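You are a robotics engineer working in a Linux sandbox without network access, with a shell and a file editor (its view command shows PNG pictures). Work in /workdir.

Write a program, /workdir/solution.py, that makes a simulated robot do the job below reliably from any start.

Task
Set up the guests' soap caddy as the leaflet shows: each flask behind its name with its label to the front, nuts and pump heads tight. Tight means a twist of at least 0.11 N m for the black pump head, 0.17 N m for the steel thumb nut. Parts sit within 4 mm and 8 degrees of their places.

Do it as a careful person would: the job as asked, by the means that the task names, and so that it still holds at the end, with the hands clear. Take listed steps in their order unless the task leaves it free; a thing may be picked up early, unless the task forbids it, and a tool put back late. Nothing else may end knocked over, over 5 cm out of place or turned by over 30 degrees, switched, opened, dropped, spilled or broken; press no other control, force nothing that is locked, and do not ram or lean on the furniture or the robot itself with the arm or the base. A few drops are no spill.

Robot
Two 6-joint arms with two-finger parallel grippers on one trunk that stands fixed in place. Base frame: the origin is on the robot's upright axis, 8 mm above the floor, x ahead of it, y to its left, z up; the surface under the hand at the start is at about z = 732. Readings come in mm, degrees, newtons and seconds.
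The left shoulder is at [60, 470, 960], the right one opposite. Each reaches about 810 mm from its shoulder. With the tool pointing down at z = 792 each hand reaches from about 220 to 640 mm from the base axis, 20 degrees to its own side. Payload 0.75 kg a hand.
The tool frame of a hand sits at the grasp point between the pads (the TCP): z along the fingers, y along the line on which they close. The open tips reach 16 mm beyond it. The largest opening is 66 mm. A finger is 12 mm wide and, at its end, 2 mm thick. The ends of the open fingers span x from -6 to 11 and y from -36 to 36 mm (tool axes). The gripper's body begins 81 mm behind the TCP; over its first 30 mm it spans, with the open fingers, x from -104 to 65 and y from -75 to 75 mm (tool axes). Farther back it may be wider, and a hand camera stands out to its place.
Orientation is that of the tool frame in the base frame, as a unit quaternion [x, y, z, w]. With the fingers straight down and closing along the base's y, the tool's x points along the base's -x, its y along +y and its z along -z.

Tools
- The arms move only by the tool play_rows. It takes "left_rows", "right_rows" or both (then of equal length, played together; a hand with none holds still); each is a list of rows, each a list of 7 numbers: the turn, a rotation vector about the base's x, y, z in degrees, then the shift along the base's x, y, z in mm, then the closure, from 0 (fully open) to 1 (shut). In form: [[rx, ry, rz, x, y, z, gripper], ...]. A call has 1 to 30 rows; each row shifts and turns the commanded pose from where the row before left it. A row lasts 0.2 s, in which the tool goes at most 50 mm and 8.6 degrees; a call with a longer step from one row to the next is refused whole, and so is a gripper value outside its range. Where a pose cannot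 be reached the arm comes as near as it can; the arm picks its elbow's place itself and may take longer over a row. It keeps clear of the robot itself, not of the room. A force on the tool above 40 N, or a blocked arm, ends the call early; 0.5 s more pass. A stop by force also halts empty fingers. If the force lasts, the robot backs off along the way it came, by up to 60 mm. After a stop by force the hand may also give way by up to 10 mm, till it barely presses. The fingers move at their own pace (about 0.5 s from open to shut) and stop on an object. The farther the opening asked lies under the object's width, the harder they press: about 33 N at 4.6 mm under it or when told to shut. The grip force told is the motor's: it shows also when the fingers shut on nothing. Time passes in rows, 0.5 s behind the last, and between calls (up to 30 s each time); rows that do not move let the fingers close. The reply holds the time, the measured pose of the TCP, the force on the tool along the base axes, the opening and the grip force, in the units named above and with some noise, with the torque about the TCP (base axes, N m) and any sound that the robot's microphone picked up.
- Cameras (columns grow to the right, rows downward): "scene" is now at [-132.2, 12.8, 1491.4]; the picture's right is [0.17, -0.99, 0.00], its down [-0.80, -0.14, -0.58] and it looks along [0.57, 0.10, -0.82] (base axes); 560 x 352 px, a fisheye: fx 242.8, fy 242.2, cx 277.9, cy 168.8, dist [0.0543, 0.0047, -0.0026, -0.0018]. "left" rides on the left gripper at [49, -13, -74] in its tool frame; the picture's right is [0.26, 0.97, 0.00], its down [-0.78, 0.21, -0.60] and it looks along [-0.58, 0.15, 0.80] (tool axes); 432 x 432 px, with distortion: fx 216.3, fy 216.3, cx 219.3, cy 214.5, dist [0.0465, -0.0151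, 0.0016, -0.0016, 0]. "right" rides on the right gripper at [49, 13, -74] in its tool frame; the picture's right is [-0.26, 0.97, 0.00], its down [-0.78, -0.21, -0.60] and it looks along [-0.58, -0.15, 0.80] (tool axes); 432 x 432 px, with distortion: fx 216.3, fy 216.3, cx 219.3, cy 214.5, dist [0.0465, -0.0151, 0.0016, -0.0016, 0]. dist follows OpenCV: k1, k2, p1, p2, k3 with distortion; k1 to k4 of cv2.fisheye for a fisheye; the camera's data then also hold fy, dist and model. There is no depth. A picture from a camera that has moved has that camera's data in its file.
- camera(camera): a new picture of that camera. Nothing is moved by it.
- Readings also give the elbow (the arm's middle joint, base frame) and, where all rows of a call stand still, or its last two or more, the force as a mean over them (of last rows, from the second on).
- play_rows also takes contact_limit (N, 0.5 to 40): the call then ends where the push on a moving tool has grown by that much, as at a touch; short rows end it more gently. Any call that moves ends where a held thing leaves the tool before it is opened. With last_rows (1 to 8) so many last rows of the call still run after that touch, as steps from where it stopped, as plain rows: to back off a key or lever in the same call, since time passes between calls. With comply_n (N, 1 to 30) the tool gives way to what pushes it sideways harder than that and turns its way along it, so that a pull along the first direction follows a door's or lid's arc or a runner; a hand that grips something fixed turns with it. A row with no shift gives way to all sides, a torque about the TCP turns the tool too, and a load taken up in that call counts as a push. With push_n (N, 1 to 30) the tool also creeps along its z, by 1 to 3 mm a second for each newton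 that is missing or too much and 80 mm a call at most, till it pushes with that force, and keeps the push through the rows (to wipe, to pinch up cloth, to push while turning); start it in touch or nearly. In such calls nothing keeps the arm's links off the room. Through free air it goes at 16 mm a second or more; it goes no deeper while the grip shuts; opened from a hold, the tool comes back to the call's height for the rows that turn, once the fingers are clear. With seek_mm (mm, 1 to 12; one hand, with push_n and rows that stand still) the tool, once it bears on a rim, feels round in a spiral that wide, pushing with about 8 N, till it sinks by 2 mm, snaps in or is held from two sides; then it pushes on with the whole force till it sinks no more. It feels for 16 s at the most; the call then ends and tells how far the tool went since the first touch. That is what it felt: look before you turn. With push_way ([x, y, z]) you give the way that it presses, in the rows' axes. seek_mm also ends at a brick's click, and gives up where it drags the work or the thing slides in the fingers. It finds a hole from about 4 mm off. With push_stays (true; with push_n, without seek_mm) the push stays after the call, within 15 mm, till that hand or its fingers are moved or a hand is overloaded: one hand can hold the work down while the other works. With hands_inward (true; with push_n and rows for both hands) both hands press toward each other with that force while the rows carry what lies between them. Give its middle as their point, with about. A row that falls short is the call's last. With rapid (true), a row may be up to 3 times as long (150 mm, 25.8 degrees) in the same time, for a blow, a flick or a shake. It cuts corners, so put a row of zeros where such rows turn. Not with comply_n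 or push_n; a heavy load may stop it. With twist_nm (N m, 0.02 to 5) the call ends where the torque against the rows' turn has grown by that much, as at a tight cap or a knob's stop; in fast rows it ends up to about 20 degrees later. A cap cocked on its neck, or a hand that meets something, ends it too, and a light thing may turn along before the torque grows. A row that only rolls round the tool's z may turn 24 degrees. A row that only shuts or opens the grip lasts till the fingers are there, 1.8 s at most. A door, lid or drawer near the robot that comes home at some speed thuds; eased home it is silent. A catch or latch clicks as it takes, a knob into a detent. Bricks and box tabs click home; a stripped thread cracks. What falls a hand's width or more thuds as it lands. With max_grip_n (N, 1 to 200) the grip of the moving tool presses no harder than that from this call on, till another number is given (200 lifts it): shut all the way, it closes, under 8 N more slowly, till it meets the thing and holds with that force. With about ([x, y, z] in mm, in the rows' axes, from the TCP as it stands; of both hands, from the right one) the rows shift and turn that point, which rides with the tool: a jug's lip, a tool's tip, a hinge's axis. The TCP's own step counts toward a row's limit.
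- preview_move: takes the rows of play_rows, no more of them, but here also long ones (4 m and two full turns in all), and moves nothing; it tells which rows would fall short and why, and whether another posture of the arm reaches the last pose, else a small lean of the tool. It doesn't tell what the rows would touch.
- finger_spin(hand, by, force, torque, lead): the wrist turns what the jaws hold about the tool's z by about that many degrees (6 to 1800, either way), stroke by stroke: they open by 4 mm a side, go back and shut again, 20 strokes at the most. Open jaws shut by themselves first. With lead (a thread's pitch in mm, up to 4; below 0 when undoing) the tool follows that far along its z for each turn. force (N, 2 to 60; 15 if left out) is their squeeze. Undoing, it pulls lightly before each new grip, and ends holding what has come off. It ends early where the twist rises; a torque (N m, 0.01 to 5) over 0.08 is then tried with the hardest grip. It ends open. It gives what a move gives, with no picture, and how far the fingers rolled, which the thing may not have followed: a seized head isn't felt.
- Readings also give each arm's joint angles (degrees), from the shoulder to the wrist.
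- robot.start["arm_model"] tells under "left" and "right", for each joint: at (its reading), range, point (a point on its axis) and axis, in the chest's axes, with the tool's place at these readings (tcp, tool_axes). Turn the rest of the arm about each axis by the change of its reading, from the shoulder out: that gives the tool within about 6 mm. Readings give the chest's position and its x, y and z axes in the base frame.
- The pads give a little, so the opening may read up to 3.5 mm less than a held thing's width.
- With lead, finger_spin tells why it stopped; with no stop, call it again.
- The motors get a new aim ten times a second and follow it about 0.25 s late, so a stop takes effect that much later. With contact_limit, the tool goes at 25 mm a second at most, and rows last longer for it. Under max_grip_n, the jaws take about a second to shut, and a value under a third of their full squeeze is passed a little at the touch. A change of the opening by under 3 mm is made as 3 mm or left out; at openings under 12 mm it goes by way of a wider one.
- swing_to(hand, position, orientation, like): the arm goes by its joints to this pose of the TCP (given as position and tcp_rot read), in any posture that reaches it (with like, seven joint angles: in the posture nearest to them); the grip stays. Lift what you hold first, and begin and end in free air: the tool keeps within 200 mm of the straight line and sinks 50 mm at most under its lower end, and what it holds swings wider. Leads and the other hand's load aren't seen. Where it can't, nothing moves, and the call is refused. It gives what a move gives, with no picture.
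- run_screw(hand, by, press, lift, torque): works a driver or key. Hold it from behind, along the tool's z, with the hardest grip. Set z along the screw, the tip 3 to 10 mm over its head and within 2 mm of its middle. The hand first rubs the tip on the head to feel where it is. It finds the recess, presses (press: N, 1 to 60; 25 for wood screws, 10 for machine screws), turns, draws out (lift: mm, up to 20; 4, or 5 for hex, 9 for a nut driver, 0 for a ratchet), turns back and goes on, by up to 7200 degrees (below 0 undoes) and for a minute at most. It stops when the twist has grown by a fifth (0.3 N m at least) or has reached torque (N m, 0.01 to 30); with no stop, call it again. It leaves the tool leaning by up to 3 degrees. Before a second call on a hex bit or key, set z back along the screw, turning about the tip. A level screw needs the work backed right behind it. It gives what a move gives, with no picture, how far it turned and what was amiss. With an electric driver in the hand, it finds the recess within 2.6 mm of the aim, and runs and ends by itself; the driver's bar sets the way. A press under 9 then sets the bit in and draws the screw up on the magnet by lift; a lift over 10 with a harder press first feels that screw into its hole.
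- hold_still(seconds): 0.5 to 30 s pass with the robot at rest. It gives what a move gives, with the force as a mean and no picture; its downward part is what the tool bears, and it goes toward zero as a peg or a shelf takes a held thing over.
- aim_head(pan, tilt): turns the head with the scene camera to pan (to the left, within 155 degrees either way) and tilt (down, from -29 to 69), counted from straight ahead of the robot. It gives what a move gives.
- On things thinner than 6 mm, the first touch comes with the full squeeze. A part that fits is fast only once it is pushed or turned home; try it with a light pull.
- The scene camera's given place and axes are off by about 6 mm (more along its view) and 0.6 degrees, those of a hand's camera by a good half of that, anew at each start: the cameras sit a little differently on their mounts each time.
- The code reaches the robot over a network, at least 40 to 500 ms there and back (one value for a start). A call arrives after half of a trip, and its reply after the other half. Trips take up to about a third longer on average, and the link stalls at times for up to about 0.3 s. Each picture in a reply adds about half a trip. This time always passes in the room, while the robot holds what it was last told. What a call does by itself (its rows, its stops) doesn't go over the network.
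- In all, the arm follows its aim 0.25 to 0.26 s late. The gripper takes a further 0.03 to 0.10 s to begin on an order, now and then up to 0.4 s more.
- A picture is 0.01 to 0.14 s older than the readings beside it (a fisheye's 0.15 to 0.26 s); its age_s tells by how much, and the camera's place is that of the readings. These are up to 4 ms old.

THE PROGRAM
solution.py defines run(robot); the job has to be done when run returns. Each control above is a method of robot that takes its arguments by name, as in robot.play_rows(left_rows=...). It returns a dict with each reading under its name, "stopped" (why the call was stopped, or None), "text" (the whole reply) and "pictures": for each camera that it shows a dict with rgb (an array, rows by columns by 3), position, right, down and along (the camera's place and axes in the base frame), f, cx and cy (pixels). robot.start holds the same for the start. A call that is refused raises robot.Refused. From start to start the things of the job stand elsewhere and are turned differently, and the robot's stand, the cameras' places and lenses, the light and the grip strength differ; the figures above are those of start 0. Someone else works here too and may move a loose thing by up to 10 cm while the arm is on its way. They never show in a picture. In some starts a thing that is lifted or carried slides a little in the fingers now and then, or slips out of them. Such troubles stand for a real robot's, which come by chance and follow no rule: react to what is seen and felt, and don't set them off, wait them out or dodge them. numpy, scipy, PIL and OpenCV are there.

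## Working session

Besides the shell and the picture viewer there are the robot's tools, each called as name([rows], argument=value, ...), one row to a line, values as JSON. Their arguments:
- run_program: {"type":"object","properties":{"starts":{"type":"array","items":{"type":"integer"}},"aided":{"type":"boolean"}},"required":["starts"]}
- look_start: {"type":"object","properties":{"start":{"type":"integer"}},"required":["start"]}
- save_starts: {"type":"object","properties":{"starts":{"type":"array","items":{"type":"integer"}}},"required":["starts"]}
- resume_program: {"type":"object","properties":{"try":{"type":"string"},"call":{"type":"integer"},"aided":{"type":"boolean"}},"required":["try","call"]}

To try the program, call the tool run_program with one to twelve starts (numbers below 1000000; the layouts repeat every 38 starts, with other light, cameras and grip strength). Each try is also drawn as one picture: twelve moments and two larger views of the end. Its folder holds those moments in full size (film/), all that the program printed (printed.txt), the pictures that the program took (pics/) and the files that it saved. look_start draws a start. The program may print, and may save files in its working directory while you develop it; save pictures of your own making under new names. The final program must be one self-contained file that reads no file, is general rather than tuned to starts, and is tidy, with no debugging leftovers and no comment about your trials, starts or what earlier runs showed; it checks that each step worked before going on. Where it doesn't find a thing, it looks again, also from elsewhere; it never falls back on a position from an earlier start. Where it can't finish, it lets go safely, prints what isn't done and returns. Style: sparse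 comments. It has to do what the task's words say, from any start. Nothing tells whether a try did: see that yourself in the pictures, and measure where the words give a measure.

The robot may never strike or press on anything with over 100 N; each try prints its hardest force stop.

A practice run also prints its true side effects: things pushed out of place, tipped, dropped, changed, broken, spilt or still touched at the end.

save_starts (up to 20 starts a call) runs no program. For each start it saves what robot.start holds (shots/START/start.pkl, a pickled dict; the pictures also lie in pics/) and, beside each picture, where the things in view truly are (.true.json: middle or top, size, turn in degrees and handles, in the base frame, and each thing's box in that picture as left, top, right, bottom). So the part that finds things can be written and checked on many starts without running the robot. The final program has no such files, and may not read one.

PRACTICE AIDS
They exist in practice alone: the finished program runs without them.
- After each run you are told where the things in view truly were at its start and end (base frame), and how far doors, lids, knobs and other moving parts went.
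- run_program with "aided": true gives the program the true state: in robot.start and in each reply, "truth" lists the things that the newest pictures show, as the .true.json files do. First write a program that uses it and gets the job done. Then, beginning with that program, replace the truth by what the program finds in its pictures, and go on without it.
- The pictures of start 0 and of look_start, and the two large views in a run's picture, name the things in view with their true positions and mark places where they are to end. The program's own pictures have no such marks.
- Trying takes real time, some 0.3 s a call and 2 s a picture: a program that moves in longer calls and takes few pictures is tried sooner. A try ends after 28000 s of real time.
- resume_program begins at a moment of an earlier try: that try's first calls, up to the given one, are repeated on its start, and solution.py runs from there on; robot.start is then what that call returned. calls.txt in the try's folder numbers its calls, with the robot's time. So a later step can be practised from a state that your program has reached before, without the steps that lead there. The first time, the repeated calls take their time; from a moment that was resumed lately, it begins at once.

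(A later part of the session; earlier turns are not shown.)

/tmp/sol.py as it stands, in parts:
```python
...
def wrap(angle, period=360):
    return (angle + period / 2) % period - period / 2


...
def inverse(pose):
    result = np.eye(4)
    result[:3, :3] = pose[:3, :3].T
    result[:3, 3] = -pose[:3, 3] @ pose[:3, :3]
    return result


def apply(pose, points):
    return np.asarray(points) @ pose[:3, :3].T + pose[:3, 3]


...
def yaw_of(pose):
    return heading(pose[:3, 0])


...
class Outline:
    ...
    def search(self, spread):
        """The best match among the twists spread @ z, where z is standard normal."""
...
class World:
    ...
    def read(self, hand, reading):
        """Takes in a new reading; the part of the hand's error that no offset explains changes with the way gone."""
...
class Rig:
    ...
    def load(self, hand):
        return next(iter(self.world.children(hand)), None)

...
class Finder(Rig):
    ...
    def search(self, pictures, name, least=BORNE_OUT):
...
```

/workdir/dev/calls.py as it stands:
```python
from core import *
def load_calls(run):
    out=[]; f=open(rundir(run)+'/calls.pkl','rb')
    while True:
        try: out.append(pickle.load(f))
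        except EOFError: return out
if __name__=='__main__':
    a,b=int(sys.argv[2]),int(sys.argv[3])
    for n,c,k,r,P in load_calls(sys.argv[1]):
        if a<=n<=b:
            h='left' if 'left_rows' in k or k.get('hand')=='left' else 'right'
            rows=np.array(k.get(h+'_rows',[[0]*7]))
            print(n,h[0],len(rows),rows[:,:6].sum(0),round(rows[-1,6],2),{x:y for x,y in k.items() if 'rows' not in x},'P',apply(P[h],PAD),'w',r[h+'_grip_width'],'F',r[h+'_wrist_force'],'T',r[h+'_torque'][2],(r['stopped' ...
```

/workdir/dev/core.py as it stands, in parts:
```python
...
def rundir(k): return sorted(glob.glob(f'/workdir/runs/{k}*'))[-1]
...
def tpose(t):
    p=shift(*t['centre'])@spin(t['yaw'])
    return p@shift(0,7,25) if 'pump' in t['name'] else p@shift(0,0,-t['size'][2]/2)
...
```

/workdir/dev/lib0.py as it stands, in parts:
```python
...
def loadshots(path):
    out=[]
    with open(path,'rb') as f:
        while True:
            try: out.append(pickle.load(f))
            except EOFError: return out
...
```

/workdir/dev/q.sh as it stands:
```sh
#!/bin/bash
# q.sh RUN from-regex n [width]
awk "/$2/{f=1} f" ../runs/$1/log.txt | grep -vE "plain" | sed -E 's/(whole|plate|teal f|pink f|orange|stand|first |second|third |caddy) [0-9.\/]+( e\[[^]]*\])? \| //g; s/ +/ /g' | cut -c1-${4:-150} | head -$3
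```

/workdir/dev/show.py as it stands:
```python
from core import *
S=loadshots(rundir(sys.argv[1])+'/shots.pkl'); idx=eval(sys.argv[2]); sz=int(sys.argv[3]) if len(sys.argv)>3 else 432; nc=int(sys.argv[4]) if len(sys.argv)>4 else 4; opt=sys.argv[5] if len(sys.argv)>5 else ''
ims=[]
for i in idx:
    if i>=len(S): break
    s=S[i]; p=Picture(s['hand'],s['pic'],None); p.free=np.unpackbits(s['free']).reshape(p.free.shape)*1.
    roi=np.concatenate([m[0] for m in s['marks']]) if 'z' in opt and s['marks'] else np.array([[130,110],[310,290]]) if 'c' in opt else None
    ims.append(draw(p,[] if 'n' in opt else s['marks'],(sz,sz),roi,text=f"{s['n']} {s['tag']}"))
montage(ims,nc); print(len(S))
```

View /workdir/pics/m.png

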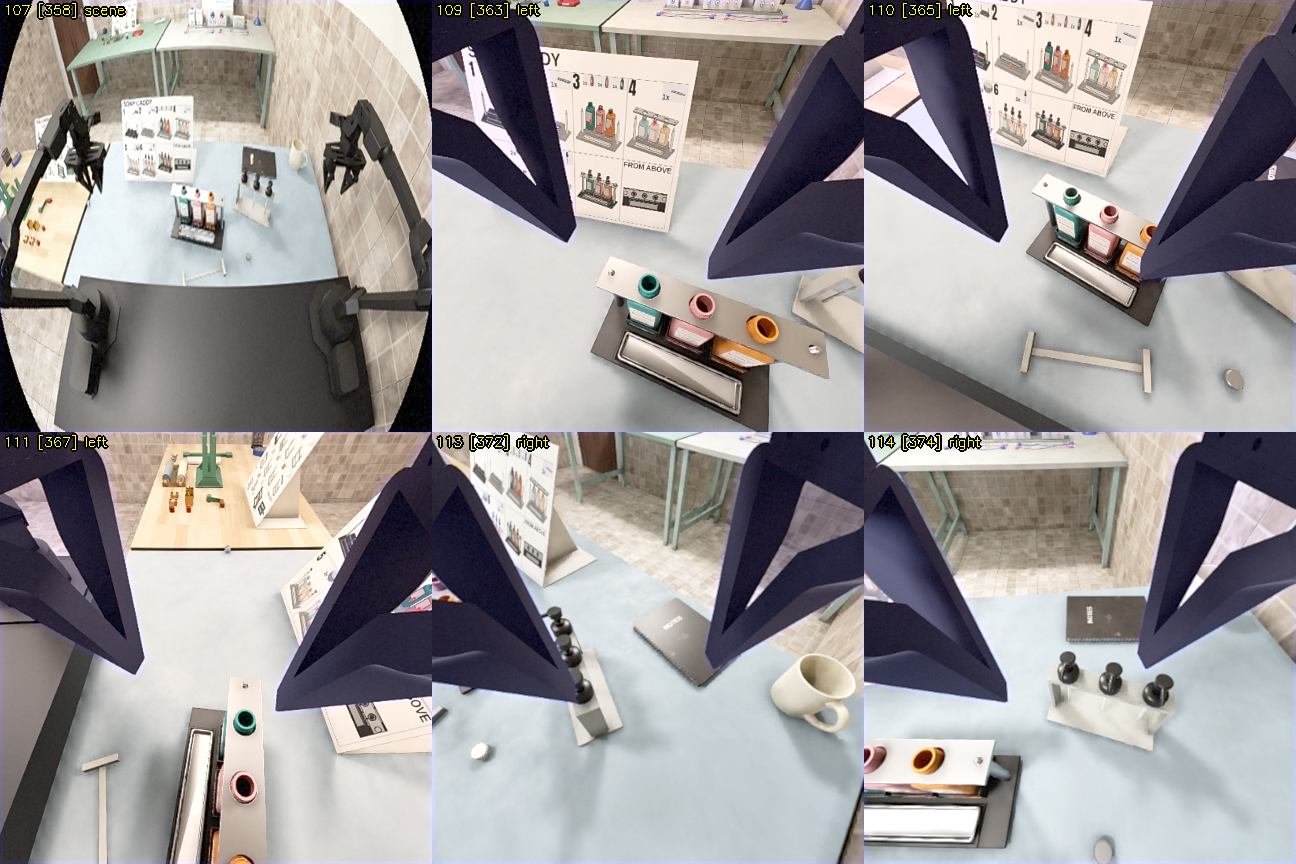

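```bash
cd /workdir/dev; cat > t30.py <<'E'
import glob,re,sys,numpy as np
rows=[]
for f in sorted(glob.glob('../runs/0[56]*/log.txt')):
    L=open(f).read().split('\n')
    for i,l in enumerate(L):
        m=re.search(r'\[(\d+)\] down (\w+) nut \[([^\]]*)\]',l)
        if not m: continue
        nxt=L[i+1]
        s=re.search(r'stroke \w+ nut (\w-?\d+) .* (-?\d+)/(\d+) sum.*Tz (\S+)',nxt)
        if not s: continue
        v=np.array(m.group(3).split(),float)
        low=[x for x in L[max(i-6,0):i] if 'lowered' in x]
        lo=np.array(re.search(r'nut \[([^\]]*)\]',low[-1]).group(1).split(),float) if low else np.zeros(6)
        bad=[x for x in L[i+2:i+7] if x.startswith(('Setback','!!'))]
        rows.append((f[8:20],m.group(1),s.group(1),int(s.group(2)),np.hypot(*v[:2]),np.hypot(*v[3:5]),v[5],lo[5],bad[:1]))
print(len(rows))
for r in rows:
    if r[-1] or r[4]>4 or r[6]>1.5 or r[3]<45: print(r[0],r[1],r[2],r[3],'tilt %.1f off %.1f z %.1f low %.1f'%r[4:8],[x[:80] for x in r[8]])
A=np.array([r[3:8] for r in rows]); print(np.percentile(A,[5,25,50,75,95],axis=0).round(1))
E
timeout 100 python3 t30.py; cat ../src/50_arms.py | sed -n 1,200p
```

```text
141
052_start380 793 l38 101 tilt 5.1 off 1.4 z -0.3 low 0.4 []
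054_start393 872 r0 100 tilt 0.5 off 2.9 z 1.9 low 1.5 []
057_start395 325 l20 44 tilt 0.2 off 2.0 z -0.5 low 1.2 []
057_start395 566 r30 60 tilt 0.3 off 2.0 z -0.8 low 1.5 ['Setback at the right thumb nut: the hand does not get to the second nut']
057_start417 415 r38 60 tilt 0.5 off 2.9 z -1.5 low -0.4 ['Setback at the left thumb nut: the plate is not where it was']
062_start402 406 l10 30 tilt 1.1 off 0.3 z 0.2 low 1.0 []
062_start407 418 l52 60 tilt 0.8 off 1.8 z 3.5 low 1.3 []
062_start413 651 r30 30 tilt 0.2 off 0.0 z -0.5 low -0.1 []
062_start414 282 r52 25 tilt 0.4 off 1.5 z -0.6 low 0.0 []
063_start416 662 l-38 68 tilt 0.2 off 0.9 z 2.9 low 1.3 []
063_start596 426 r52 25 tilt 0.4 off 0.1 z -0.8 low 0.2 []
064_start412 576 r10 100 tilt 0.9 off 1.9 z 2.2 low 0.2 []
064_start416 665 l38 38 tilt 0.6 off 0.6 z -0.6 low -0.7 []
064_start419 555 r-38 25 tilt 0.3 off 1.0 z -0.6 low 1.3 []
064_start423 622 r38 100 tilt 6.4 off 1.8 z -0.2 low 1.2 []
064_start427 352 r10 97 tilt 1.5 off 0.8 z 2.0 low 0.4 []
065_start428 524 r0 52 tilt 1.1 off 0.0 z -0.3 low -0.2 ["!! [528] play_rows None ['heard: thud']"]
065_start432 335 l20 44 tilt 0.3 off 1.2 z 0.1 low 0.3 []
067_start446 587 r10 100 tilt 0.2 off 1.4 z 1.7 low 1.4 []
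067_start449 311 l45 37 tilt 6.5 off 1.8 z 1.8 low 1.4 ['Setback at the left thumb nut: the first nut is not where it was']
[[ 44.    0.1   0.2  -1.5  -1. ]
 [ 52.    0.2   0.6  -0.9  -0.2]
 [ 60.    0.4   1.   -0.5   0.4]
 [ 68.    0.6   1.4   0.3   1.1]
 [100.    1.9   2.    1.4   1.5]]
# ---------------------------------------------------------------- moving an arm

TOUCH = 9  # An upward force in N that the joints' friction does not reach.


class Setback(Exception):
    """A step did not work and has to be tried anew."""


def lead_for(hand, joints, way):
    """How far each joint's command has to lead it, against friction and weight, to move it this way."""
    frames = arm_frames(hand, joints)
    load = (frames[4][:2, 3] + frames[6][:2, 3]) / 2
    friction = vec(0.13, 0.47 + 0.00165 * norm(load - frames[0][:2, 3]), 0.3, 0.15, 0.22, 0.1)
    return friction * (np.sign(way) - vec(0, 1, 1, 0, 0, 0))


class Arm:
    def __init__(self, rig, hand):
        self.rig, self.world, self.hand = rig, rig.world, hand
        self.lead, self.closure = lead_for(hand, self.joints, 0), 0.0

    @property
    def tool(self):
        return self.world.pose(self.hand)

    @property
    def opening(self):
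        return self.rig.readings[self.hand + "_grip_width"]

    @property
    def squeeze(self):
        return self.rig.readings[self.hand + "_grip_force"]

    @property
    def twist(self):
        return self.rig.readings[self.hand + "_torque"][2]

    @property
    def pressure(self):
        return self.rig.readings[self.hand + "_wrist_force"][2]

    @property
    def joints(self):
        return joints_for(self.hand, self.world.reading[self.hand])

    def play(self, steps, **options):
        rows = [[*map(float, step), self.closure] for step in steps]
        for first in range(0, len(rows), 30):
            stopped = self.rig.call("play_rows", **{self.hand + "_rows": rows[first:first + 30]}, **options)
            if stopped:
                self.lead = np.zeros(6)
                return stopped
        return None

    def open_to(self, opening, **options):
        self.closure = float(np.clip(1 - opening / FULL_OPENING, 0, 1))
        self.play(np.zeros((3, 6)), **options)

    def drive(self, targets, pace=30.0, care=0.9, touching=False, **options):
        """Moves through joint angles, leading each joint by its friction. Tells why it stopped early."""
        joints, lead, steps = self.joints, self.lead, []

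        def advance(start, change, stride):
            step = step_between(*[arm_frames(self.hand, k)[-1] for k in (start, start + change)])
            count = int(max(norm(step[3:]) / stride, norm(step[:3]) / min(8, stride / 2))) + 1
            steps.extend([step / count] * count)

        for target in targets:
            if target[2] < min(JOINT_LOW[2] - 12, joints[2]):
                raise Setback(f"the {self.hand} hand cannot reach so far")
            change = wrap(target - joints)
            slack = (lead_for(self.hand, target, change) - lead) * care * (np.abs(change) > 0.02)
            early = slack * (np.abs(slack).max() > 0.45 and not touching)
            if early.any():
                advance(joints + lead, early, 35)
            advance(joints + lead + early, change + slack - early, pace)
            joints, lead = joints + change, lead + slack
        stopped = self.play(steps + [np.zeros(6)] * 2, **options)
        if not stopped:
            short = wrap(joints - self.joints)
            self.lead = lead + short
            if not touching:
                moved = ((change - short) * np.sign(change) > 0.05) & (np.abs(change) > 0.02)
                low, high, moving = (lead_for(self.hand, joints, way) for way in (-1, 1, change))
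                self.lead = np.where(moved, moving, np.clip(self.lead, low, high))
        return stopped

    def follow(self, path, **options):
        return self.drive([self.world.joints_at(self.hand, tool) for tool in path], **options)

    def miss(self, goal, point):
        """The turn that is missing to the goal, and the shift of a point in the tool's frame."""
        return np.r_[step_between(self.tool, goal)[:3], apply(goal, point) - apply(self.tool, point)]

    def trim(self, goal, point, sink=0.0, **options):
        """A fine move of a point toward the upright through its goal. The shoulder, which sticks most, only ever sinks."""
        weights, joints, step = vec(0.5, 0.5, 2, 3, 3, 0.1 + bool(sink)), self.joints, self.miss(goal, point)
        gain = np.linalg.solve(twists(apply(self.tool, point)), joint_twists(arm_frames(self.hand, joints)))
        solver = np.linalg.pinv(gain * vec(1, bool(sink), 0, 1, 1, 1) * weights[:, None], 1e-4) * weights
        return self.drive([joints + solver @ np.r_[0.85 * step[:5], -sink]], care=0.8, **options)

    def lower(self, goal, point, entry, until):
        """Sinks a point toward its goal in short steps, each aimed anew. Tells whether it got low enough."""
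        heights, waits = [-self.miss(goal, point)[5]], 0
        while len(heights) < 25 and heights[-1] > until:
            steps = 3 if heights[-1] < entry + 4 else 7
            if self.pressure > TOUCH or len(heights) > steps and heights[-1 - steps] - heights[-1] < 2:
                self.lead[1] += 0.3 * (1 if self.pressure > TOUCH else steps)
                break
            aiming = waits < 3 and entry + 1.5 < heights[-1] < entry + 7 and norm(self.miss(goal, point)[2:5]) > 0.9
            stopped = self.trim(goal, point, 0 if aiming else 2.7)
            if stopped:
                raise Setback(stopped)
            if aiming:
                heights, waits = [], waits + 1
            heights.append(-self.miss(goal, point)[5])
            self.rig.tried("step", self.miss(goal, point))
        return heights[-1] <= until

    def seat(self, goal, point):
        """Takes a point that is past the entry down to the bottom, and wiggles it where it sticks."""
        for k in range(14):
            height = -self.miss(goal, point)[5]
            if height < 5:
                self.follow([raised(goal, -2)], pace=6, care=0.7, touching=True)
                return
            if self.pressure > TOUCH:
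                self.trim(shift(apply(spin(137.5 * k), (3, 0, 0))) @ goal, point, touching=True)
            else:
                self.follow([raised(goal, max(height - 8, 2))], pace=6, care=0.7)
            self.rig.tried("step", np.r_[self.miss(goal, point), self.pressure])
        self.relax()

    def relax(self):
        """Stops pressing."""
        joints = self.joints
        lead = np.clip(self.lead, lead_for(self.hand, joints, -1), lead_for(self.hand, joints, 1))
        lead = (lead + lead_for(self.hand, joints, 0)) / 2
        step, self.lead = step_between(*[arm_frames(self.hand, joints + k)[-1] for k in (self.lead, lead)]), lead
        self.play([step / 3] * 3)

    def settle(self, goal, point, within, tries=4):
        """Brings a point of the tool's frame over its place at the goal."""
        for _ in range(tries):
            miss = self.miss(goal, point)
            if norm(miss[3:]) > 3 or norm(miss[:2]) > 1.2:
                stopped = self.follow([goal], care=0.85)
            elif norm(miss[2:5]) > within:
                stopped = self.trim(goal, point)
            else:
                return
            if stopped:
                raise Setback(stopped)
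            if self.pressure > TOUCH:
                goal = raised(goal, max(2 - self.miss(goal, point)[5], 0))
                self.follow([goal], care=0.85)


GOOD_FIT = 0.38


def support(match):
    return (match.score - GOOD_FIT) * match.length ** 0.5


def fits(name, match):
    """Whether a match shows the thing; None if it is out of view. A nut's lower edges fade into its shadow."""
    return bool(match.score > GOOD_FIT - 0.08 * (name in NUTS)) if match.length > 20 else None


def play_of(name):
    """A nut is too light to swing between the pads, and too small for a picture to tell its tilt."""
    return np.repeat([0.3 if name in NUTS else 1, 1], 3)


def park_pose(hand):
    return shift(270, 410 * SIDE[hand], 1090) @ DOWNWARD


def other(hand):
    return HANDS[hand == "left"]


class Rig:
    """The robot, its latest readings and what is known of the world."""

    def __init__(self, robot):
        self.robot, self.world, self.readings, self.mounts = robot, World(), {}, dict(CAMERA_MOUNT)
        self.note(robot.start)
        self.arms = {hand: Arm(self, hand) for hand in HANDS}

    def note(self, readings):
        self.readings = readings
        for hand in HANDS:
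            turned = Rotation.from_quat(readings[hand + "_tcp_rot"]).as_rotvec(degrees=True)
            self.world.read(hand, shift(readings[hand + "_position"]) @ turn(turned))

    def call(self, control, **arguments):
        self.note(getattr(self.robot, control)(**arguments))
```

```bash
cd /workdir/dev; cat > t31.py <<'E'
from calls import *
S=loadshots(rundir(sys.argv[1])+'/shots.pkl'); last=None
for s in S:
    T=s['truth'] or []
    C=[tpose(t) for t in T if 'bottle caddy' in t['name']]; D=[t for t in T if sys.argv[2] in t['name']]
    if C and D:
        v=np.r_[apply(inverse(C[0]),D[0]['centre']),wrap(D[0]['yaw']-yaw_of(C[0]),180),C[0][:3,3],yaw_of(C[0])]
        if last is None or np.abs(v-last)[:4].max()>0.8 or np.abs(v-last)[4:].max()>3: print(s['n'],s['tag'],v.round(1)); last=v
E
timeout 200 python3 t31.py 067_start448 dish; grep -n -E "Setback|CHECKPOINT|thud" ../runs/067_start448/log.txt | cut -c1-220 | head -40; ./q.sh 067_start448 'CHECKPOINT 32' 45 200
```

```text
0 [10] scene  [-402.4   73.7    7.     7.   511.   -69.   736.   -63. ]
14 [50] left dish [-406.    73.3   36.     8.   511.   -69.   736.   -63. ]
15 [52] left dish [-251.   -74.1   33.   -72.   511.   -69.   736.   -63. ]
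16 [54] left dish [-249.7  -75.9   23.   -73.   511.   -69.   736.   -63. ]
17 [67] left dish [-247.  -75.    7.  -73.  511.  -69.  736.  -63.]
21 [84] right dish [-250.1  -74.6   35.   -73.   511.   -69.   736.   -63. ]
22 [89] right dish [  0.7 -27.3  49.    1.  511.  -69.  736.  -63. ]
24 [92] right dish [  4.7 -34.9  41.    1.  511.  -69.  736.  -63. ]
26 [95] right dish [  3.8 -34.5  38.    0.  511.  -69.  736.  -63. ]
28 [117] right stand [  2.9 -29.5  20.    0.  511.  -69.  736.  -63. ]
106 [400] left first nut [  2.5 -30.4  20.    0.  511.  -69.  736.  -63. ]
109 [434] left plate [  2.9 -29.5  20.    0.  511.  -69.  736.  -63. ]
110 [442] left first nut [  1.6 -30.   20.    0.  511.  -70.  736.  -63. ]
114 [492] left plate [  2.9 -29.5  20.    1.  511.  -69.  736.  -63. ]
115 [503] left plate [  2.4 -29.6  20.    0.  511.  -69.  736.  -62. ]
117 [531] left first nut [  1.5 -29.1  20.    0.  511.  -69.  736.  -62. ]
121 [567] left plate [  2.4 -29.6  20.    0.  511.  -69.  736.  -62. ]
126 [607] left plate [  1.5 -29.1  20.    0.  511.  -70.  736.  -62. ]
134 [669] left plate [  2.4 -29.6  20.    0.  511.  -70.  736.  -62. ]
141 [736] left plate [  1. -30.  20.   0. 511. -71. 736. -62.]
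143 [751] left plate [  1.9 -30.5  20.    0.  511.  -71.  736.  -62. ]
144 [758] left plate [  2.4 -29.6  20.    0.  510.  -71.  736.  -62. ]
152 [819] left plate [  1.  -29.1  20.    0.  510.  -72.  736.  -61. ]
168 [882] right plate [  2.4 -29.6  20.    0.  509.  -72.  736.  -62. ]
169 [900] right plate [  1. -30.  20.   0. 509. -73. 736. -62.]
171 [928] right plate [  1.5 -29.1  20.   -1.  508.  -74.  736.  -62. ]
172 [937] right second nut [  1.6 -30.   20.    0.  508.  -74.  736.  -63. ]
173 [947] right plate [  1.5 -29.1  20.    0.  508.  -74.  736.  -62. ]
175 [970] right plate [  1.6 -30.   20.    0.  508.  -75.  736.  -63. ]
182 [1037] right plate [  1.2 -30.4  20.    0.  499.  -84.  736.  -69. ]
184 [1055] right plate [  1.5 -29.5  20.    0.  498.  -84.  736.  -69. ]
188 [1085] right plate [  1.3 -30.1  20.   -1.  495.  -87.  736.  -71. ]
189 [1093] right plate [  1.8 -30.   20.    0.  495.  -87.  736.  -72. ]
191 [1114] right plate [  1.3 -30.1  20.   -1.  495.  -87.  736.  -71. ]
195 [1146] right plate [  1.6 -29.1  20.    0.  495.  -87.  736.  -71. ]
196 [1157] left second nut [  1.8 -30.   20.    0.  495.  -87.  736.  -72. ]
288 [1704] right first pump [  2.2 -30.4  19.    0.  494.  -87.  737.  -71. ]
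290 [1712] right first pump [  2.2 -30.4  20.    0.  494.  -87.  736.  -71. ]
1:** CHECKPOINT 7 t 13.9 cpu 1 recover
26:** CHECKPOINT 32 t 61.0 cpu 63 recovered
75:** CHECKPOINT 124 t 263.1 cpu 71 done drip dish
126:** CHECKPOINT 200 t 384.7 cpu 76 done orange flask
157:** CHECKPOINT 252 t 476.0 cpu 80 done pink flask
190:** CHECKPOINT 300 t 550.4 cpu 83 done teal flask
217:** CHECKPOINT 357 t 657.6 cpu 88 done lock plate
344:** CHECKPOINT 828 t 1571.8 cpu 109 done left thumb nut
436:** CHECKPOINT 1158 t 2252.1 cpu 124 done right thumb nut
619:** CHECKPOINT 1469 t 2782.8 cpu 137 done pump head on the teal flask
682:** CHECKPOINT 1655 t 3129.5 cpu 146 done pump head on the pink flask
744:** CHECKPOINT 1823 t 3447.7 cpu 153 done pump head on the orange flask
746:** CHECKPOINT 1830 t 3462.5 cpu 153 end
** CHECKPOINT 32 t 61.0 cpu 63 recovered
== [32] dish left lean 0 w1.5 to table cost 3.5 [330. 120. 0.] 45 False
#11 [35] left dish 0.83/364/3.4 e[-179.9 2.9 4.7 -2.5]
#12 [38] left dish 0.83/363/1.1 e[-179.8 2.8 4.9 -2.4]
#13 [41] left dish 0.82/380/0.9 e[-179.7 2.7 5. -2.3]
#14 [50] left dish 0.82/196/1.4 e[-179.6 3.5 1.9 -3.6]
#15 [52] left dish 0.81/195/2.1 e[-179.5 -1.1 0.6 -2.7]
#16 [54] left dish 0.82/192/0.7 e[-179.1 -0.5 0.8 -3.9]
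 step [ 0.4 0.3 0. -11.6]
 step [ 0.1 -0.3 0.2 -9.4]
 step [-0. -0.6 0.4 -6. ]
 step [-0. -0.6 0.8 -3.7]
 step [-0.3 0.2 0.2 -3.5]
 step [-0. -0.6 -0. -3.2]
 step [ 0.1 -1.5 0.5 -0.9]
 step [ 0.1 -1. 0. 0.2]
 step [-0. -1.2 0.6 0.3]
 [63] lowered dish [-0.2 -0.2 0. 1.2 -0.6 -0.3] [-1.4, 3.9, 11.5] 2.1
#17 [67] left dish 0.83/333/1.3 e[180. 1.2 2.2 -0.6]
== [67] dish right lean 30 w1.5 to caddy cost 0.6 [ 0. -31.1 10. ] 180 True
#18 [72] right dish 0.83/314/2.7 e[-179.8 1.3 2.4 -1.4]
#19 [74] right dish 0.83/315/1.1 e[-179.8 1.2 2.3 -1.2]
#20 [77] right dish 0.84/332/2.5 e[-179.7 2.8 2.9 -1.4]
#21 [84] right dish 0.84/174/0.9 e[179.7 2.6 1.5 -1.9]
#22 [89] right dish 0.74/267/2.9 e[177.7 0.4 0.2 -3.7]
#23 [90] left dish 0.51/380/6.5 e[177.8 -0.2 0.6 -2.5]
#24 [92] right dish 0.77/264/1.9 e[178.4 0.2 0.9 -2.1]
#25 [93] left dish 0.43/400/3.7 e[178.6 0.2 1. -1.5]
#26 [95] right dish 0.80/262/0.9 e[178.9 -0.3 0.6 -1.6]
#27 [96] left dish 0.51/414/3.1 e[179.1 -0.4 0.8 -1.3]
 step [ 0. -0.1 -0.9 -13.4]
 step [ 0.1 0.5 -1. -11.5]
 step [ 0.2 0.1 -0.5 -11.5]
 step [ 0.1 -0.3 0.3 -8.9]
 step [ 0. 0.8 0.7 -4.5]
 step [-0.5 1. 1. -2.2]
 step [ 0.4 -1.1 -1.6 -1. ]
 step [ 0.3 -0.4 -0.5 1.1]
 step [ 0.2 -0.4 -0.4 1.1]
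 step [-0.1 -0.3 -0.5 1.4]
 step [-0.2 -0.8 -0.7 1.6]
 [107] lowered dish [-9.3 -2.9 0.2 4.2 -3.5 3.4] [-7.4, -6.4, 9.6] 2.1
 [108] down dish [-9.9 -3. 0.5 2.6 0.7 1.6] [-8.1, -8.4, 7.7] 2.3
 [109] down dish [-10.8 -3.3 0.5 2.5 0.6 1.2] [-19.5, -19.3, 10.6] 2.7
#28 [117] right stand 0.55/120/1.3 e[179.5 1.9 -0.1 -0.6]
```

```bash
cd /workdir/dev; sed -n 70,76p ../runs/067_start448/log.txt | cut -c1-250;  timeout 100 python3 show.py 067_start448 "[28,29,30,32,50,290]" 432 3 n; grep -h -A1 "choose dish caddy" ../runs/06[2-7]*/log.txt | grep -v "^--" | paste - - | sed -E 's/ +/ /g; s/choose dish caddy//' | cut -c1-200
```

```text
#28 [117] right whole 0.48/1744/1.6 | caddy 0.61/1359/2.1 e[-0.2 -0.6  0.8 -0.5] | stand 0.55/120/1.3 e[179.5   1.9  -0.1  -0.6]
#29 [120] right whole 0.51/1776/2.4 | caddy 0.58/1388/1.9 e[-0.2 -0.1  0.7 -0.6] | stand 0.00/0/0.0 e[179.5   1.8  -0.1  -0.7]
#30 [124] left whole 0.53/1662/4.2 | caddy 0.55/1332/1.3 e[-0.4  1.3  1.5 -0.6] | stand 0.71/54/1.6 e[179.5   1.8   0.1  -0.8]
   choose dish caddy [0.21, 0.1, 0.1, 0.13, 0.0, 0.14, 0.2, 0.12, 0.11, 0.21, 0.2] True [487.2 -82.8 745.5]  e[-179.6    1.2    2.2   -3.5]
  [124] left dish [   1.4    1.9 -179.2    2.2    1.9    0.5]
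** CHECKPOINT 124 t 263.1 cpu 71 done drip dish
== [124] orange flask left lean 0 w23 to table cost 3.3 [370. 120.   0.] 0 False
302
  [0.31, 0.08, 0.05, 0.15, 0.18, 0.22, 0.25, 0.27, 0.23, 0.31, 0.3] True [429.8 -45.6 757.4] e[-0.8 -0.2 -0.6 -1.6]	 [88] left dish [ 1. -0.2 -0.3 1. 1.4 -0.2]
  [0.27, 0.02, 0.03, -0.03, -0.03, 0.17, 0.23, 0.28, 0.19, 0.28, 0.27] True [449. 89.9 753.5] e[ -1.5 5. -10.1 -0.5]	 [84] left dish [ 0.6 -0.5 -0.6 3.8 -0.5 2.2]
  [0.33, 0.02, 0.04, -0.02, -0.02, 0.16, 0.23, 0.32, 0.2, 0.32, 0.32] True [449.7 91.9 751. ] e[-1.1 5.7 -8.1 -3. ]	 [120] left dish [ 0.6 0.1 0.1 1.5 -0.2 0.2]
  [0.31, 0.18, 0.17, 0.18, 0.15, 0.1, 0.15, 0.35, 0.27, 0.38, 0.34] True [ 353.3 -106.7 744.6] e[179.5 -5.7 1.3 1.6]	 [147] left dish [ 0.5 -0. 0. -0.6 -0.2 1.3]
  [0.28, 0.16, 0.17, 0.15, 0.15, 0.18, 0.16, 0.17, 0.14, 0.27] True [383.5 47.8 741. ] e[179.9 -2.5 2.8 1. ]	 [88] left dish [1. 0.1 0.5 1.1 0.5 0.1]
  [0.3, 0.15, 0.16, 0.23, 0.22, 0.22, 0.23, 0.19, 0.15, 0.3] True [393.4 24.6 740.5] e[-0.1 5.4 -1.4 -3.5]	 [85] left dish [ 0.8 -0.1 0. 0.2 0.6 -0. ]
  [0.11, 0.11] False	 choose dish table [0.38, 0.38] True [297.6 292.3 732.9] e[-180. 5.6 -2.7 -3.1]
  [0.3, 0.25, 0.25, 0.07, 0.02, 0.14, 0.25, 0.16, 0.17, 0.3] True [413.5 33.3 744.2] e[179.2 4.5 -3.7 -1.8]	 [192] left dish [ 0. -1.9 179.9 1.2 0.2 -0. ]
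  [0.3, -0.0, 0.02, 0.2, 0.18, 0.15, 0.2, 0.25, 0.19, 0.3] True [415.3 115.5 739.3] e[ 0.7 0.3 8.5 -3.7]	 [85] left dish [ 0.9 -0. -0. 0.7 0.3 0.1]
  [0.14, 0.14] False	 choose dish table [0.41, 0.41] True [335.7 263. 741.1] e[-179.2 1.7 1. -2.9]
  [0.31, 0.17, 0.19, 0.06, 0.06, 0.12, 0.27, 0.15, 0.08, 0.32, 0.32] True [388.7 -1.8 753.4] e[179.7 2.7 0.2 -0.6]	 [126] left dish [ -1.1 -2.1 180. 2.1 -0.8 1.4]
  [0.29, 0.18, 0.19, 0.13, 0.06, 0.2, 0.2, 0.26, 0.17, 0.28, 0.27] True [517.8 -59.3 741.6] e[-179.9 -0.2 -3.3 -2.4]	 [120] left dish [ -0.3 0.9 -179.9 -0.6 1. -0. ]
  [0.23, 0.1, 0.1, 0.16, 0.12, 0.16, 0.22, 0.12, 0.11, 0.23, 0.23] True [ 356.3 -102.5 741.3] e[-179.7 -1.7 8.5 -1.7]	 [117] left dish [ -0.9 0.7 -179.5 0.9 1.4 -0.5]
  [0.26, 0.17, 0.17, 0.15, 0.16, 0.21, 0.26, 0.12, 0.08, 0.27, 0.27] True [386.6 47. 743.4] e[179.6 -2.4 -1. 0.4]	 [83] left dish [ 1.5 1.9 -0.2 -3.5 0.3 2.8]
  [0.29, 0.16, 0.16, 0.15, 0.14, 0.18, 0.18, 0.19, 0.15, 0.28] True [385.2 42.6 740.6] e[180. -2.8 -1.4 0.6]	 [168] left dish [0.9 0.1 0.5 1.2 0.5 0. ]
  [0.23, 0.07, 0.07, 0.1, 0.04, 0.13, 0.15, 0.2, 0.1, 0.23, 0.23] True [415.9 30.9 744.7] e[-0.8 6.9 -6.1 -1.3]	 [85] left dish [ 1.6 0.1 0.1 1.6 0.7 -0.1]
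  [0.19, 0.19, 0.26, 0.21, 0.27, 0.1, 0.16, 0.15, 0.08, 0.3, 0.27] True [ 508.2 -108.5 752.6] e[ 0.6 -5.8 0.5 -3.4]	 [111] left dish [12.5 -0.1 1. 1.1 4.8 1. ]
  [0.22, 0.16, 0.17, 0.09, 0.1, 0.1, 0.12, 0.12, 0.08, 0.21, 0.19] True [ 511.2 -109.3 752.4] e[ 0.5 -2.8 -0.3 -1.6]	 [196] left dish [-0.2 0.2 0.1 1.2 0.7 0. ]
  [0.27, 0.1, 0.02, 0.04, 0.13, 0.14, 0.24, 0.14, 0.13, 0.27, 0.28] True [ 361.2 -102.3 743.5] e[179.8 2.2 3.7 -0.5]	 [117] left dish [ 0.3 0.5 -0.1 -2.5 0.4 1.3]
  [0.13, 0.09] False	 choose dish table [0.32, 0.03, -0.0, -0.26, 0.31] True [373.6 602.7 736.4] e[-180. 17.6 -0.3 -4.6]
  [0.22, 0.05, -0.03, 0.09, 0.11, 0.09, 0.15, 0.21, 0.12, 0.23, 0.24] True [414.4 145.1 749.8] e[179.1 10.4 -2.9 -1.2]	 [137] left dish [ 1.6 0. -0.7 2.2 0.2 1.7]
  [0.19, 0.15] True [389.6 -0.6 743.9] e[ 9.6 83.6 -225.6 -0.1]	** CHECKPOINT 74 t 153.6 cpu 61 recovered
  [0.08, 0.07] False	 choose dish table [0.39, 0.39] True [309.6 225.5 740.8] e[-179.5 3.6 0.5 -3.2]
  [0.26, 0.01, 0.15, 0.05, 0.05, 0.09, 0.19, 0.11, 0.07, 0.27] True [392.1 -1.4 751.7] e[-179.7 6.1 0.6 -2.3]	 [164] left dish [ -0.5 -2.5 179.7 1.6 0.6 -0.1]
  [0.19, 0.11, 0.1, 0.06, 0.05, 0.08, 0.16, 0.13, 0.12, 0.19, 0.19] True [406.7 -63.1 744.4] e[179.3 -0.3 -7.1 1.4]	 [146] left dish [ -0.1 1.1 -179.7 -0.1 0.6 0.1]
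  [0.26, 0.05, 0.06, 0.22, 0.19, 0.14, 0.16, 0.19, 0.09, 0.27, 0.26] True [476.4 -5.4 754.6] e[ 0.3 -6.6 -5.4 0.6]	 [82] left dish [-0.2 0.7 1.1 0.5 -0.5 0.6]
  [0.2, 0.01, 0.09, 0.09, 0.08, 0.14, 0.2, 0.17, 0.12, 0.16, 0.22] True [494.3 139.1 747.8] e[ 0.8 4.3 1.1 -0.2]	 [85] left dish [ -1.3 -0.2 -179.2 1.7 2.9 -0.1]
  [0.17, 0.19] True [440.8 -71. 749. ] e[ 2.1 83.8 -323. 1. ]	** CHECKPOINT 119 t 228.7 cpu 65 recovered
  [0.23, 0.19] True [434.1 -75.7 744.1] e[ 4.5 77.1 -327.7 -3.9]	** CHECKPOINT 237 t 431.2 cpu 79 recovered
  [0.17, 0.2] True [413.8 -81.3 753.9] e[ 4.9 56.8 -333.3 5.9]	** CHECKPOINT 280 t 504.6 cpu 84 recovered
  [0.36, 0.26, 0.28, 0.29, 0.25, 0.27, 0.29, 0.29, 0.26, 0.37] True [ 438.2 -105.2 736.6] e[-179.9 6.2 -0.2 -4.4]	 [85] left dish [ -0.2 0.2 179.7 1. 0.4 -0.5]
  [0.28, 0.11, 0.08, 0.14, 0.14, 0.15, 0.2, 0.24, 0.14, 0.28, 0.27] True [445.2 -68.5 752.4] e[179.4 11.2 -2.5 -5.6]	 [88] left dish [ 1.2 0.1 0.4 1. 2. -0.1]
  [0.27, 0.02, 0.03, 0.2, 0.0, 0.1, 0.16, 0.27, 0.17, 0.3, 0.27] True [394. 52.5 755.5] e[179.3 5. -4.5 -1.5]	 [86] left dish [ 1.5 0.2 0.3 2.3 -1.1 2. ]
  [0.34, 0.13, 0.14, 0.26, 0.19, 0.23, 0.23, 0.29, 0.22, 0.34] True [429.4 94.3 741.4] e[179.7 -0.6 6.3 0.4]	 [127] left dish [ 1.5 -0.4 -0.4 0.7 0.2 0.4]
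  [0.28, 0.13, 0.13, 0.13, 0.07, 0.12, 0.22, 0.19, 0.16, 0.25] True [454.6 -55.9 750.9] e[-0.3 3.6 -0.9 -4.1]	 [122] left dish [ -0.4 2.4 -179.6 -1.2 0.8 0.1]
  [0.23, 0.11, 0.05, 0.14, 0.09, 0.13, 0.22, 0.21, 0.1, 0.25, 0.24] True [424.7 16.2 748.9] e[-0.5 5.7 0.2 -2.1]	 [87] left dish [ 1.4 -0.1 0.4 0.3 1.2 0.2]
  [0.23, -0.02, 0.12, 0.04, 0.04, 0.13, 0.18, 0.18, 0.11, 0.22, 0.22] True [428.3 51.8 741.5] e[179.6 -1.7 0.8 -1.5]	 [84] left dish [ 0.1 -1.5 179.5 0.3 0.1 -0.2]
  [0.25, 0.19, 0.18, 0.05, 0.05, 0.15, 0.22, 0.18, 0.14, 0.22, 0.22] True [476.5 9.9 755.9] e[-0.6 8.5 0.9 -4.1]	 [88] left dish [ -0.4 1.6 179.7 0.1 1.7 0.1]
  [0.26, 0.07, 0.08, 0.17, 0.07, 0.1, 0.18, 0.23, 0.12, 0.25, 0.26] True [425.1 9.9 751.1] e[-0.3 3.1 -0.1 0.1]	 [95] left dish [ 1.4 -0.1 0.2 1.7 1.7 1.4]
  [0.28, 0.16, 0.17, -0.02, 0.02, 0.09, 0.21, 0.19, 0.08, 0.29] True [344. -64.1 756.5] e[0.1 5. 0.9 0.5]	 [84] left dish [ -0.4 2.3 -179.6 0.7 -0.3 0.1]
  [0.3, 0.14, 0.18, 0.07, 0.09, 0.17, 0.22, 0.3, 0.18, 0.31, 0.29] True [479.6 5.6 741.5] e[-179.8 0.6 0.6 -1.5]	 [119] left dish [ -0.2 2.1 -179.4 0.9 1.5 -0.1]
  [0.1, 0.21, 0.2, 0.15, 0.14, 0.06, 0.08, 0.11, 0.02, 0.21, 0.23] True [456.2 -49. 739.8] e[-0.5 -4.8 -0. -3.2]	 [82] left dish [-8. 0.4 -0.3 1.3 -5.4 2.4]
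  [0.21, 0.05, 0.06, 0.13, 0.08, 0.11, 0.2, 0.22, 0.12, 0.26, 0.29] True [463.7 -48.7 736.7] e[-1.4 2.7 -1.7 -3.3]	 [160] left dish [ 2. -0.3 -0.8 -0.9 -0.1 0.1]
  [0.31, 0.05, 0.02, 0.08, 0.02, 0.18, 0.24, 0.28, 0.18, 0.31, 0.31] True [443.3 134.1 756.2] e[-179.2 -7.7 0.1 1.2]	 [88] left dish [0.9 0.3 0.4 1.7 0.2 1.3]
  [0.32, 0.1, 0.11, 0.21, 0.19, 0.14, 0.22, 0.22, 0.14, 0.32] True [474.2 14.6 741.7] e[180. -1.8 -4.4 -2.3]	 [94] left dish [ 0.4 0.3 -0.1 1.3 -2.3 0.9]
  [0.23, 0.02, 0.06, 0.13, 0.13, 0.09, 0.18, 0.2, 0.11, 0.23, 0.23] True [449.9 95.1 757.7] e[-1.2 5.9 -4.9 -2.3]	 [89] left dish [ 2.1 -0.1 -0.2 1.1 0.4 0.3]
  [0.28, 0.04, 0.19, 0.09, 0.08, 0.08, 0.18, 0.16, 0.12, 0.28] True [384.3 46.5 743.7] e[ 0. -1.7 -0.5 -3.3]	 [115] left dish [ 0.5 -2.3 179.9 2. 0.5 -0.4]
  [0.27, 0.35, 0.35, 0.18, 0.06, 0.17, 0.28, 0.18, 0.17, 0.35, 0.36] True [ 403.3 -116.6 757.4] e[-179.3 -1.7 2.4 -2.6]	 [118] left dish [-8.4 0.2 0.4 -0.2 -3.3 2.3]
  [0.27, 0.12, 0.1, 0.16, 0.16, 0.16, 0.27, 0.19, 0.19, 0.27, 0.28] True [ 407.5 -117.2 756.9] e[-180. -0.5 2.8 -1.1]	 [200] left dish [-0. 0.4 0.1 -2. 0.4 1.3]
  [0.27, 0.05, 0.06, 0.18, 0.15, 0.11, 0.2, 0.22, 0.15, 0.29, 0.29] True [490.9 -43.2 753. ] e[-0.5 -0.1 -0.2 -2. ]	 [95] left dish [ 1.6 -0.3 -0.3 0.8 -1.3 -0.1]
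  [0.3, 0.06, 0.05, 0.14, 0.02, 0.11, 0.26, 0.24, 0.21, 0.31, 0.22] True [418.3 -38.4 747.2] e[179.9 -0.7 -3.4 -1.8]	 [89] left dish [ 0.6 0. -0.5 1.3 -0.9 0.7]
  [0.29, 0.05, 0.04, 0.08, 0.23, 0.17, 0.25, 0.26, 0.16, 0.28, 0.28] True [520.6 -52.5 745.3] e[-0. 2.6 4.5 -4.7]	 [169] left dish [ 0.8 -0. 0.1 -0. -0.1 0.1]
  [0.3, 0.18, 0.15, 0.07, 0.12, 0.19, 0.3, 0.28, 0.15, 0.3, 0.3] True [443. -30.5 755.6] e[179.5 0. 0.5 -0.4]	 [86] left dish [ -0.4 2.1 -179.8 0.6 0.5 -0.4]
  [0.26, 0.08, 0.09, 0.19, 0.2, 0.15, 0.18, 0.25, 0.14, 0.28, 0.27] True [458.6 57.9 751.1] e[-0. -5.4 -0.1 0.1]	 [87] left dish [ 2. -0.5 -0.2 1.2 1.1 -0. ]
  [0.21, 0.1, 0.1, 0.13, 0.0, 0.14, 0.2, 0.12, 0.11, 0.21, 0.2] True [487.2 -82.8 745.5] e[-179.6 1.2 2.2 -3.5]	 [124] left dish [ 1.4 1.9 -179.2 2.2 1.9 0.5]
  [0.22, 0.1, 0.11, 0.08, 0.08, 0.2, 0.17, 0.17, 0.1, 0.25, 0.17] True [377.4 84.9 756.3] e[ 0.3 2.4 1.9 -1.7]	 [87] left dish [ 0.5 -0.2 0. 1.1 1.3 -0.6]
  [0.21, 0.05, 0.05, 0.07, 0.06, 0.11, 0.13, 0.2, 0.07, 0.21, 0.21] True [422.4 101.7 756. ] e[179.5 -4.6 -1.3 0. ]	 [88] left dish [ 0.3 0.1 -0.3 0.7 0.6 -0.1]
```

View /workdir/pics/m.png

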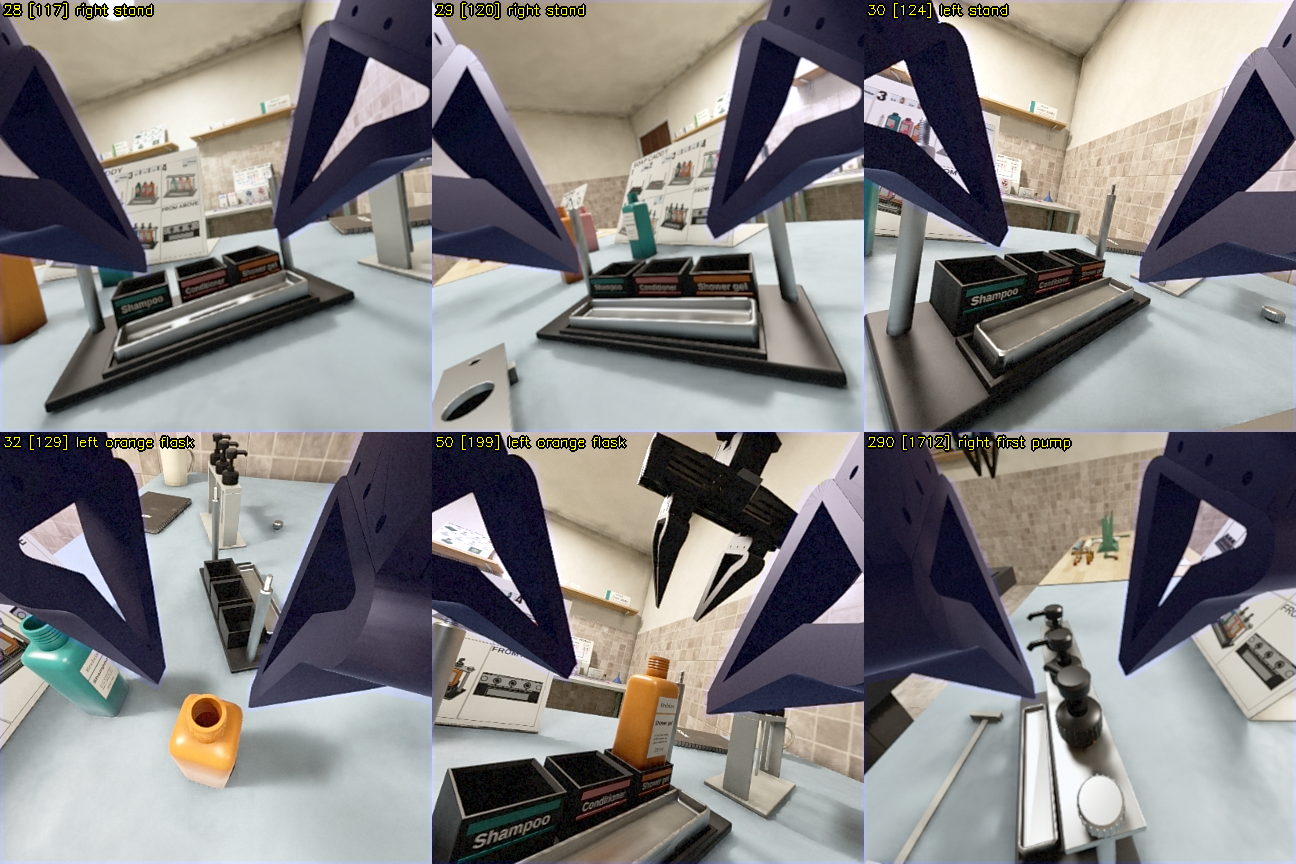

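```bash
cd /workdir/dev; cat > t32.py <<'E'
from calls import *
import glob,re
for f in sorted(glob.glob('../runs/0[56]*/log.txt')):
    run=f.split('/')[2]
    if run<'052': continue
    L=open(f).read().split('\n'); ev=[]
    for i,l in enumerate(L):
        if 'down dish' in l and 'down dish' in L[i-1]:
            nxt=[x for x in L[i+1:i+8] if x.startswith('#')]
            est=[x for x in L[i+1:i+8] if 'left dish' in x]
            bad=any(x.startswith('Setback') for x in L[i+1:i+8])
            if nxt: ev.append((L[i-2:i+1],int(nxt[0][1:].split()[0]),est,bad))
    if not ev: continue
    fh=open(rundir(run)+'/shots.pkl','rb'); S={}
    while len(S)<=max(e[1] for e in ev):
        s=pickle.load(fh); S[s['n']]=s['truth']
    for ls,n,est,bad in ev:
        T=S[n] or []; C=[tpose(t) for t in T if 'bottle caddy' in t['name']]; D=[t for t in T if 'dish' in t['name']]
        if not(C and D): continue
        V=[np.array(re.search(r'dish \[([^\]]*)\]',x).group(1).split(),float) for x in ls]
        F=np.array(eval(re.search(r'\] (\[[^\]]*\]) [\d.]+$',ls[-1]).group(1)))
        sg=np.array([np.sign(V[0][1]),-np.sign(V[0][0]),1])
        t=(apply(inverse(C[0]),D[0]['centre'])-(0,-31.1,17))*sg
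        print(run,'x',*['%5.1f'%(v[3]*sg[0]) for v in V],' y',*['%5.1f'%(v[4]*sg[1]) for v in V],' z %.1f'%V[2][5],'F %2.0f'%norm(F[:2]),'true',t.round(1),'BAD'*bool(t[2]>1.5),'caught'*bad)
E
timeout 500 python3 t32.py
```

```text
053_start392 x  -6.2   2.2   5.5  y  -5.3   1.6   4.1  z 3.8 F  3 true [6.4 5.4 5. ] BAD caught
053_start392 x  -3.6  -1.9   0.9  y  -4.5  -2.1   0.9  z 1.7 F 12 true [ 0.7 -0.9  0. ]  
053_start393 x  -7.1  -0.7  -1.0  y  -5.0  -2.0  -0.6  z 3.7 F 29 true [0.8 1.3 0. ]  caught
053_start393 x   4.5   1.5   1.1  y  -4.7  -1.5   2.4  z 1.0 F 27 true [-1.6  0.1  0. ]  
053_start396 x  -4.6  -0.4  -0.4  y  -4.6  -0.3   1.3  z 0.6 F 24 true [1.4 1.  0. ]  
053_start398 x  -5.5  -3.3  -3.0  y  -4.9   1.1   1.2  z -0.5 F 31 true [ 1.1 -0.5  0. ]  
054_start391 x  -3.2  -0.0  -0.2  y  -4.8  -1.3  -0.1  z 0.7 F 25 true [0.8 2.  0. ]  Traceback (most recent call last):
  File "/workdir/dev/t32.py", line 20, in <module>
    V=[np.array(re.search(r'dish \[([^\]]*)\]',x).group(1).split(),float) for x in ls]
                ^^^^^^^^^^^^^^^^^^^^^^^^^^^^^^^^^^^^^^^
AttributeError: 'NoneType' object has no attribute 'group'
```

```bash
cd /workdir/dev; sed -i "s/if 'down dish' in l and 'down dish' in L\[i-1\]:/if 'down dish' in l and 'down dish' in L[i-1] and 'lowered dish' in L[i-2]:/" t32.py; timeout 500 python3 t32.py > /tmp/dish.txt; wc -l /tmp/dish.txt; grep -E "BAD|caught" /tmp/dish.txt; echo; awk '$5<-1.5' /tmp/dish.txt
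```

```text
84 /tmp/dish.txt
053_start392 x  -6.2   2.2   5.5  y  -5.3   1.6   4.1  z 3.8 F  3 true [6.4 5.4 5. ] BAD caught
053_start393 x  -7.1  -0.7  -1.0  y  -5.0  -2.0  -0.6  z 3.7 F 29 true [0.8 1.3 0. ]  caught
054_start394 x  -2.6  -0.8  -0.6  y  -3.2  -1.1   0.6  z 1.3 F 21 true [1.  2.1 0. ]  caught
062_start402 x  -4.0   0.3   1.0  y  -4.0   1.3   2.2  z 2.6 F 23 true [1.  1.1 0. ]  caught
062_start414 x  -4.1  -1.6   2.7  y  -3.7  -2.3   1.8  z -1.8 F 15 true [9.5 0.9 2. ] BAD 
063_start402 x  -3.5  -1.3  -0.3  y  -3.2  -1.4   0.9  z 1.8 F 15 true [1.  1.1 0. ]  caught
064_start412 x  -4.4   0.8   3.2  y  -5.2   0.3   1.0  z 8.5 F 14 true [-3.2  0.2  3. ] BAD caught
064_start418 x  -2.7  -0.3   0.2  y  -5.9  -3.0   0.6  z 1.4 F  5 true [0.9 0.7 2. ] BAD caught
065_start437 x  -4.3   0.7   0.5  y  -4.7  -5.2  -1.8  z 5.0 F 17 true [ 0.6 -1.7  3. ] BAD caught
067_start442 x  -3.0  -0.2   0.0  y  -4.5  -1.8  -1.1  z 1.5 F 17 true [ 0.7 -1.9  2. ] BAD caught
067_start448 x  -4.2  -2.6  -2.5  y  -3.5   0.7   0.6  z 1.2 F 27 true [-2.9  1.6  3. ] BAD 

053_start398 x  -5.5  -3.3  -3.0  y  -4.9   1.1   1.2  z -0.5 F 31 true [ 1.1 -0.5  0. ]  
054_start394 x  -4.5  -2.7  -2.6  y  -4.5  -1.9   0.2  z -0.7 F 19 true [1.  1.1 0. ]  
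057_start387 x  -4.0  -2.7  -2.6  y  -3.2  -2.9  -2.0  z 0.6 F 24 true [0.9 1.4 0. ]  
065_start428 x  -3.8  -3.9  -4.2  y  -1.9  -2.3  -0.1  z 1.7 F 25 true [0.7 1.3 0. ]  
067_start448 x  -4.2  -2.6  -2.5  y  -3.5   0.7   0.6  z 1.2 F 27 true [-2.9  1.6  3. ] BAD 
```

```bash
cd /workdir/dev; cat t18.py; timeout 300 python3 t18.py 067 | cut -c1-200 | tail -45
```

```text
import glob,re,sys,numpy as np
# per pump: first stroke lean/force, final yaw, sum
for d in sorted(sum([glob.glob(f'/workdir/runs/{k}*') for k in sys.argv[1:]],[])):
    try: L=open(d+'/log.txt').read().split('\n')
    except: continue
    out=[];cur=None
    for l in L:
        if l.startswith('==') and 'pump' in l: cur=dict(lean=l.split('lean ')[1].split()[0],w=l.split(' w')[1].split()[0],S=[])
        m=re.search(r'down .* pump \[(.*?)\]',l)
        if m and cur: cur['z']=m.group(1).split()[-1]
        m=re.search(r'stroke .* pump .* sum (\d+) .*y\[(-?\d+)\]',l)
        if m and cur: cur['S'].append((int(m[1]),int(m[2])))
        if re.search(r'left .* pump \[',l) and cur and cur['S']:
            out.append(f"{cur['lean']}/{cur['w'][:2]} z{cur.get('z')} {cur['S'][0][1]-cur['S'][0][0]}>{cur['S'][-1][1]}"); cur=None
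    if out: print(d[-12:],' | '.join(out))
067_start439 45/31 z2.2 -3>0 | 52/31 z0.6 -4>-2 | 38/31 z0.2 -7>-5
067_start440 38/31 z1.2 -1>3 | 38/31 z0.9 -2>0 | 70/31 z2.3 -2>0
067_start441 30/31 z1.6 -6>-2 | 38/21 z0.7 -7>-5 | 30/31 z0.3 -8>-5
067_start442 20/31 z0.6 -6>-5 | 0/31 z0.4 -4>-2 | 0/31 z0.3 -3>-1
067_start443 52/21 z1.6 -6>-4 | 38/31 z0.2 -13>-12 | 30/31 z0.1 -7>-5
067_start444 52/21 z1.4 -5>-4 | 45/31 z0.7 -4>-9 | 10/31 z0. -5>-1
067_start445 70/31 z1. -5>-3 | 52/31 z0.2 -13>-10 | 30/31 z0.8 -10>-7
067_start446 52/21 z1.1 -7>-5 | -30/31 z2.2 -5>-4 | 20/31 z-0.1 -7>-5
067_start447 45/31 z1.3 -11>-9 | 70/31 z-0. -4>-4 | 38/31 z0.8 -4>-2
067_start448 30/31 z-0. -7>-3 | 30/31 z0. -4>-1 | 20/31 z0.6 -4>-2
067_start450 30/31 z1.3 -3>-1 | 30/31 z0.7 -4>0 | 30/31 z0.4 -6>-2
```

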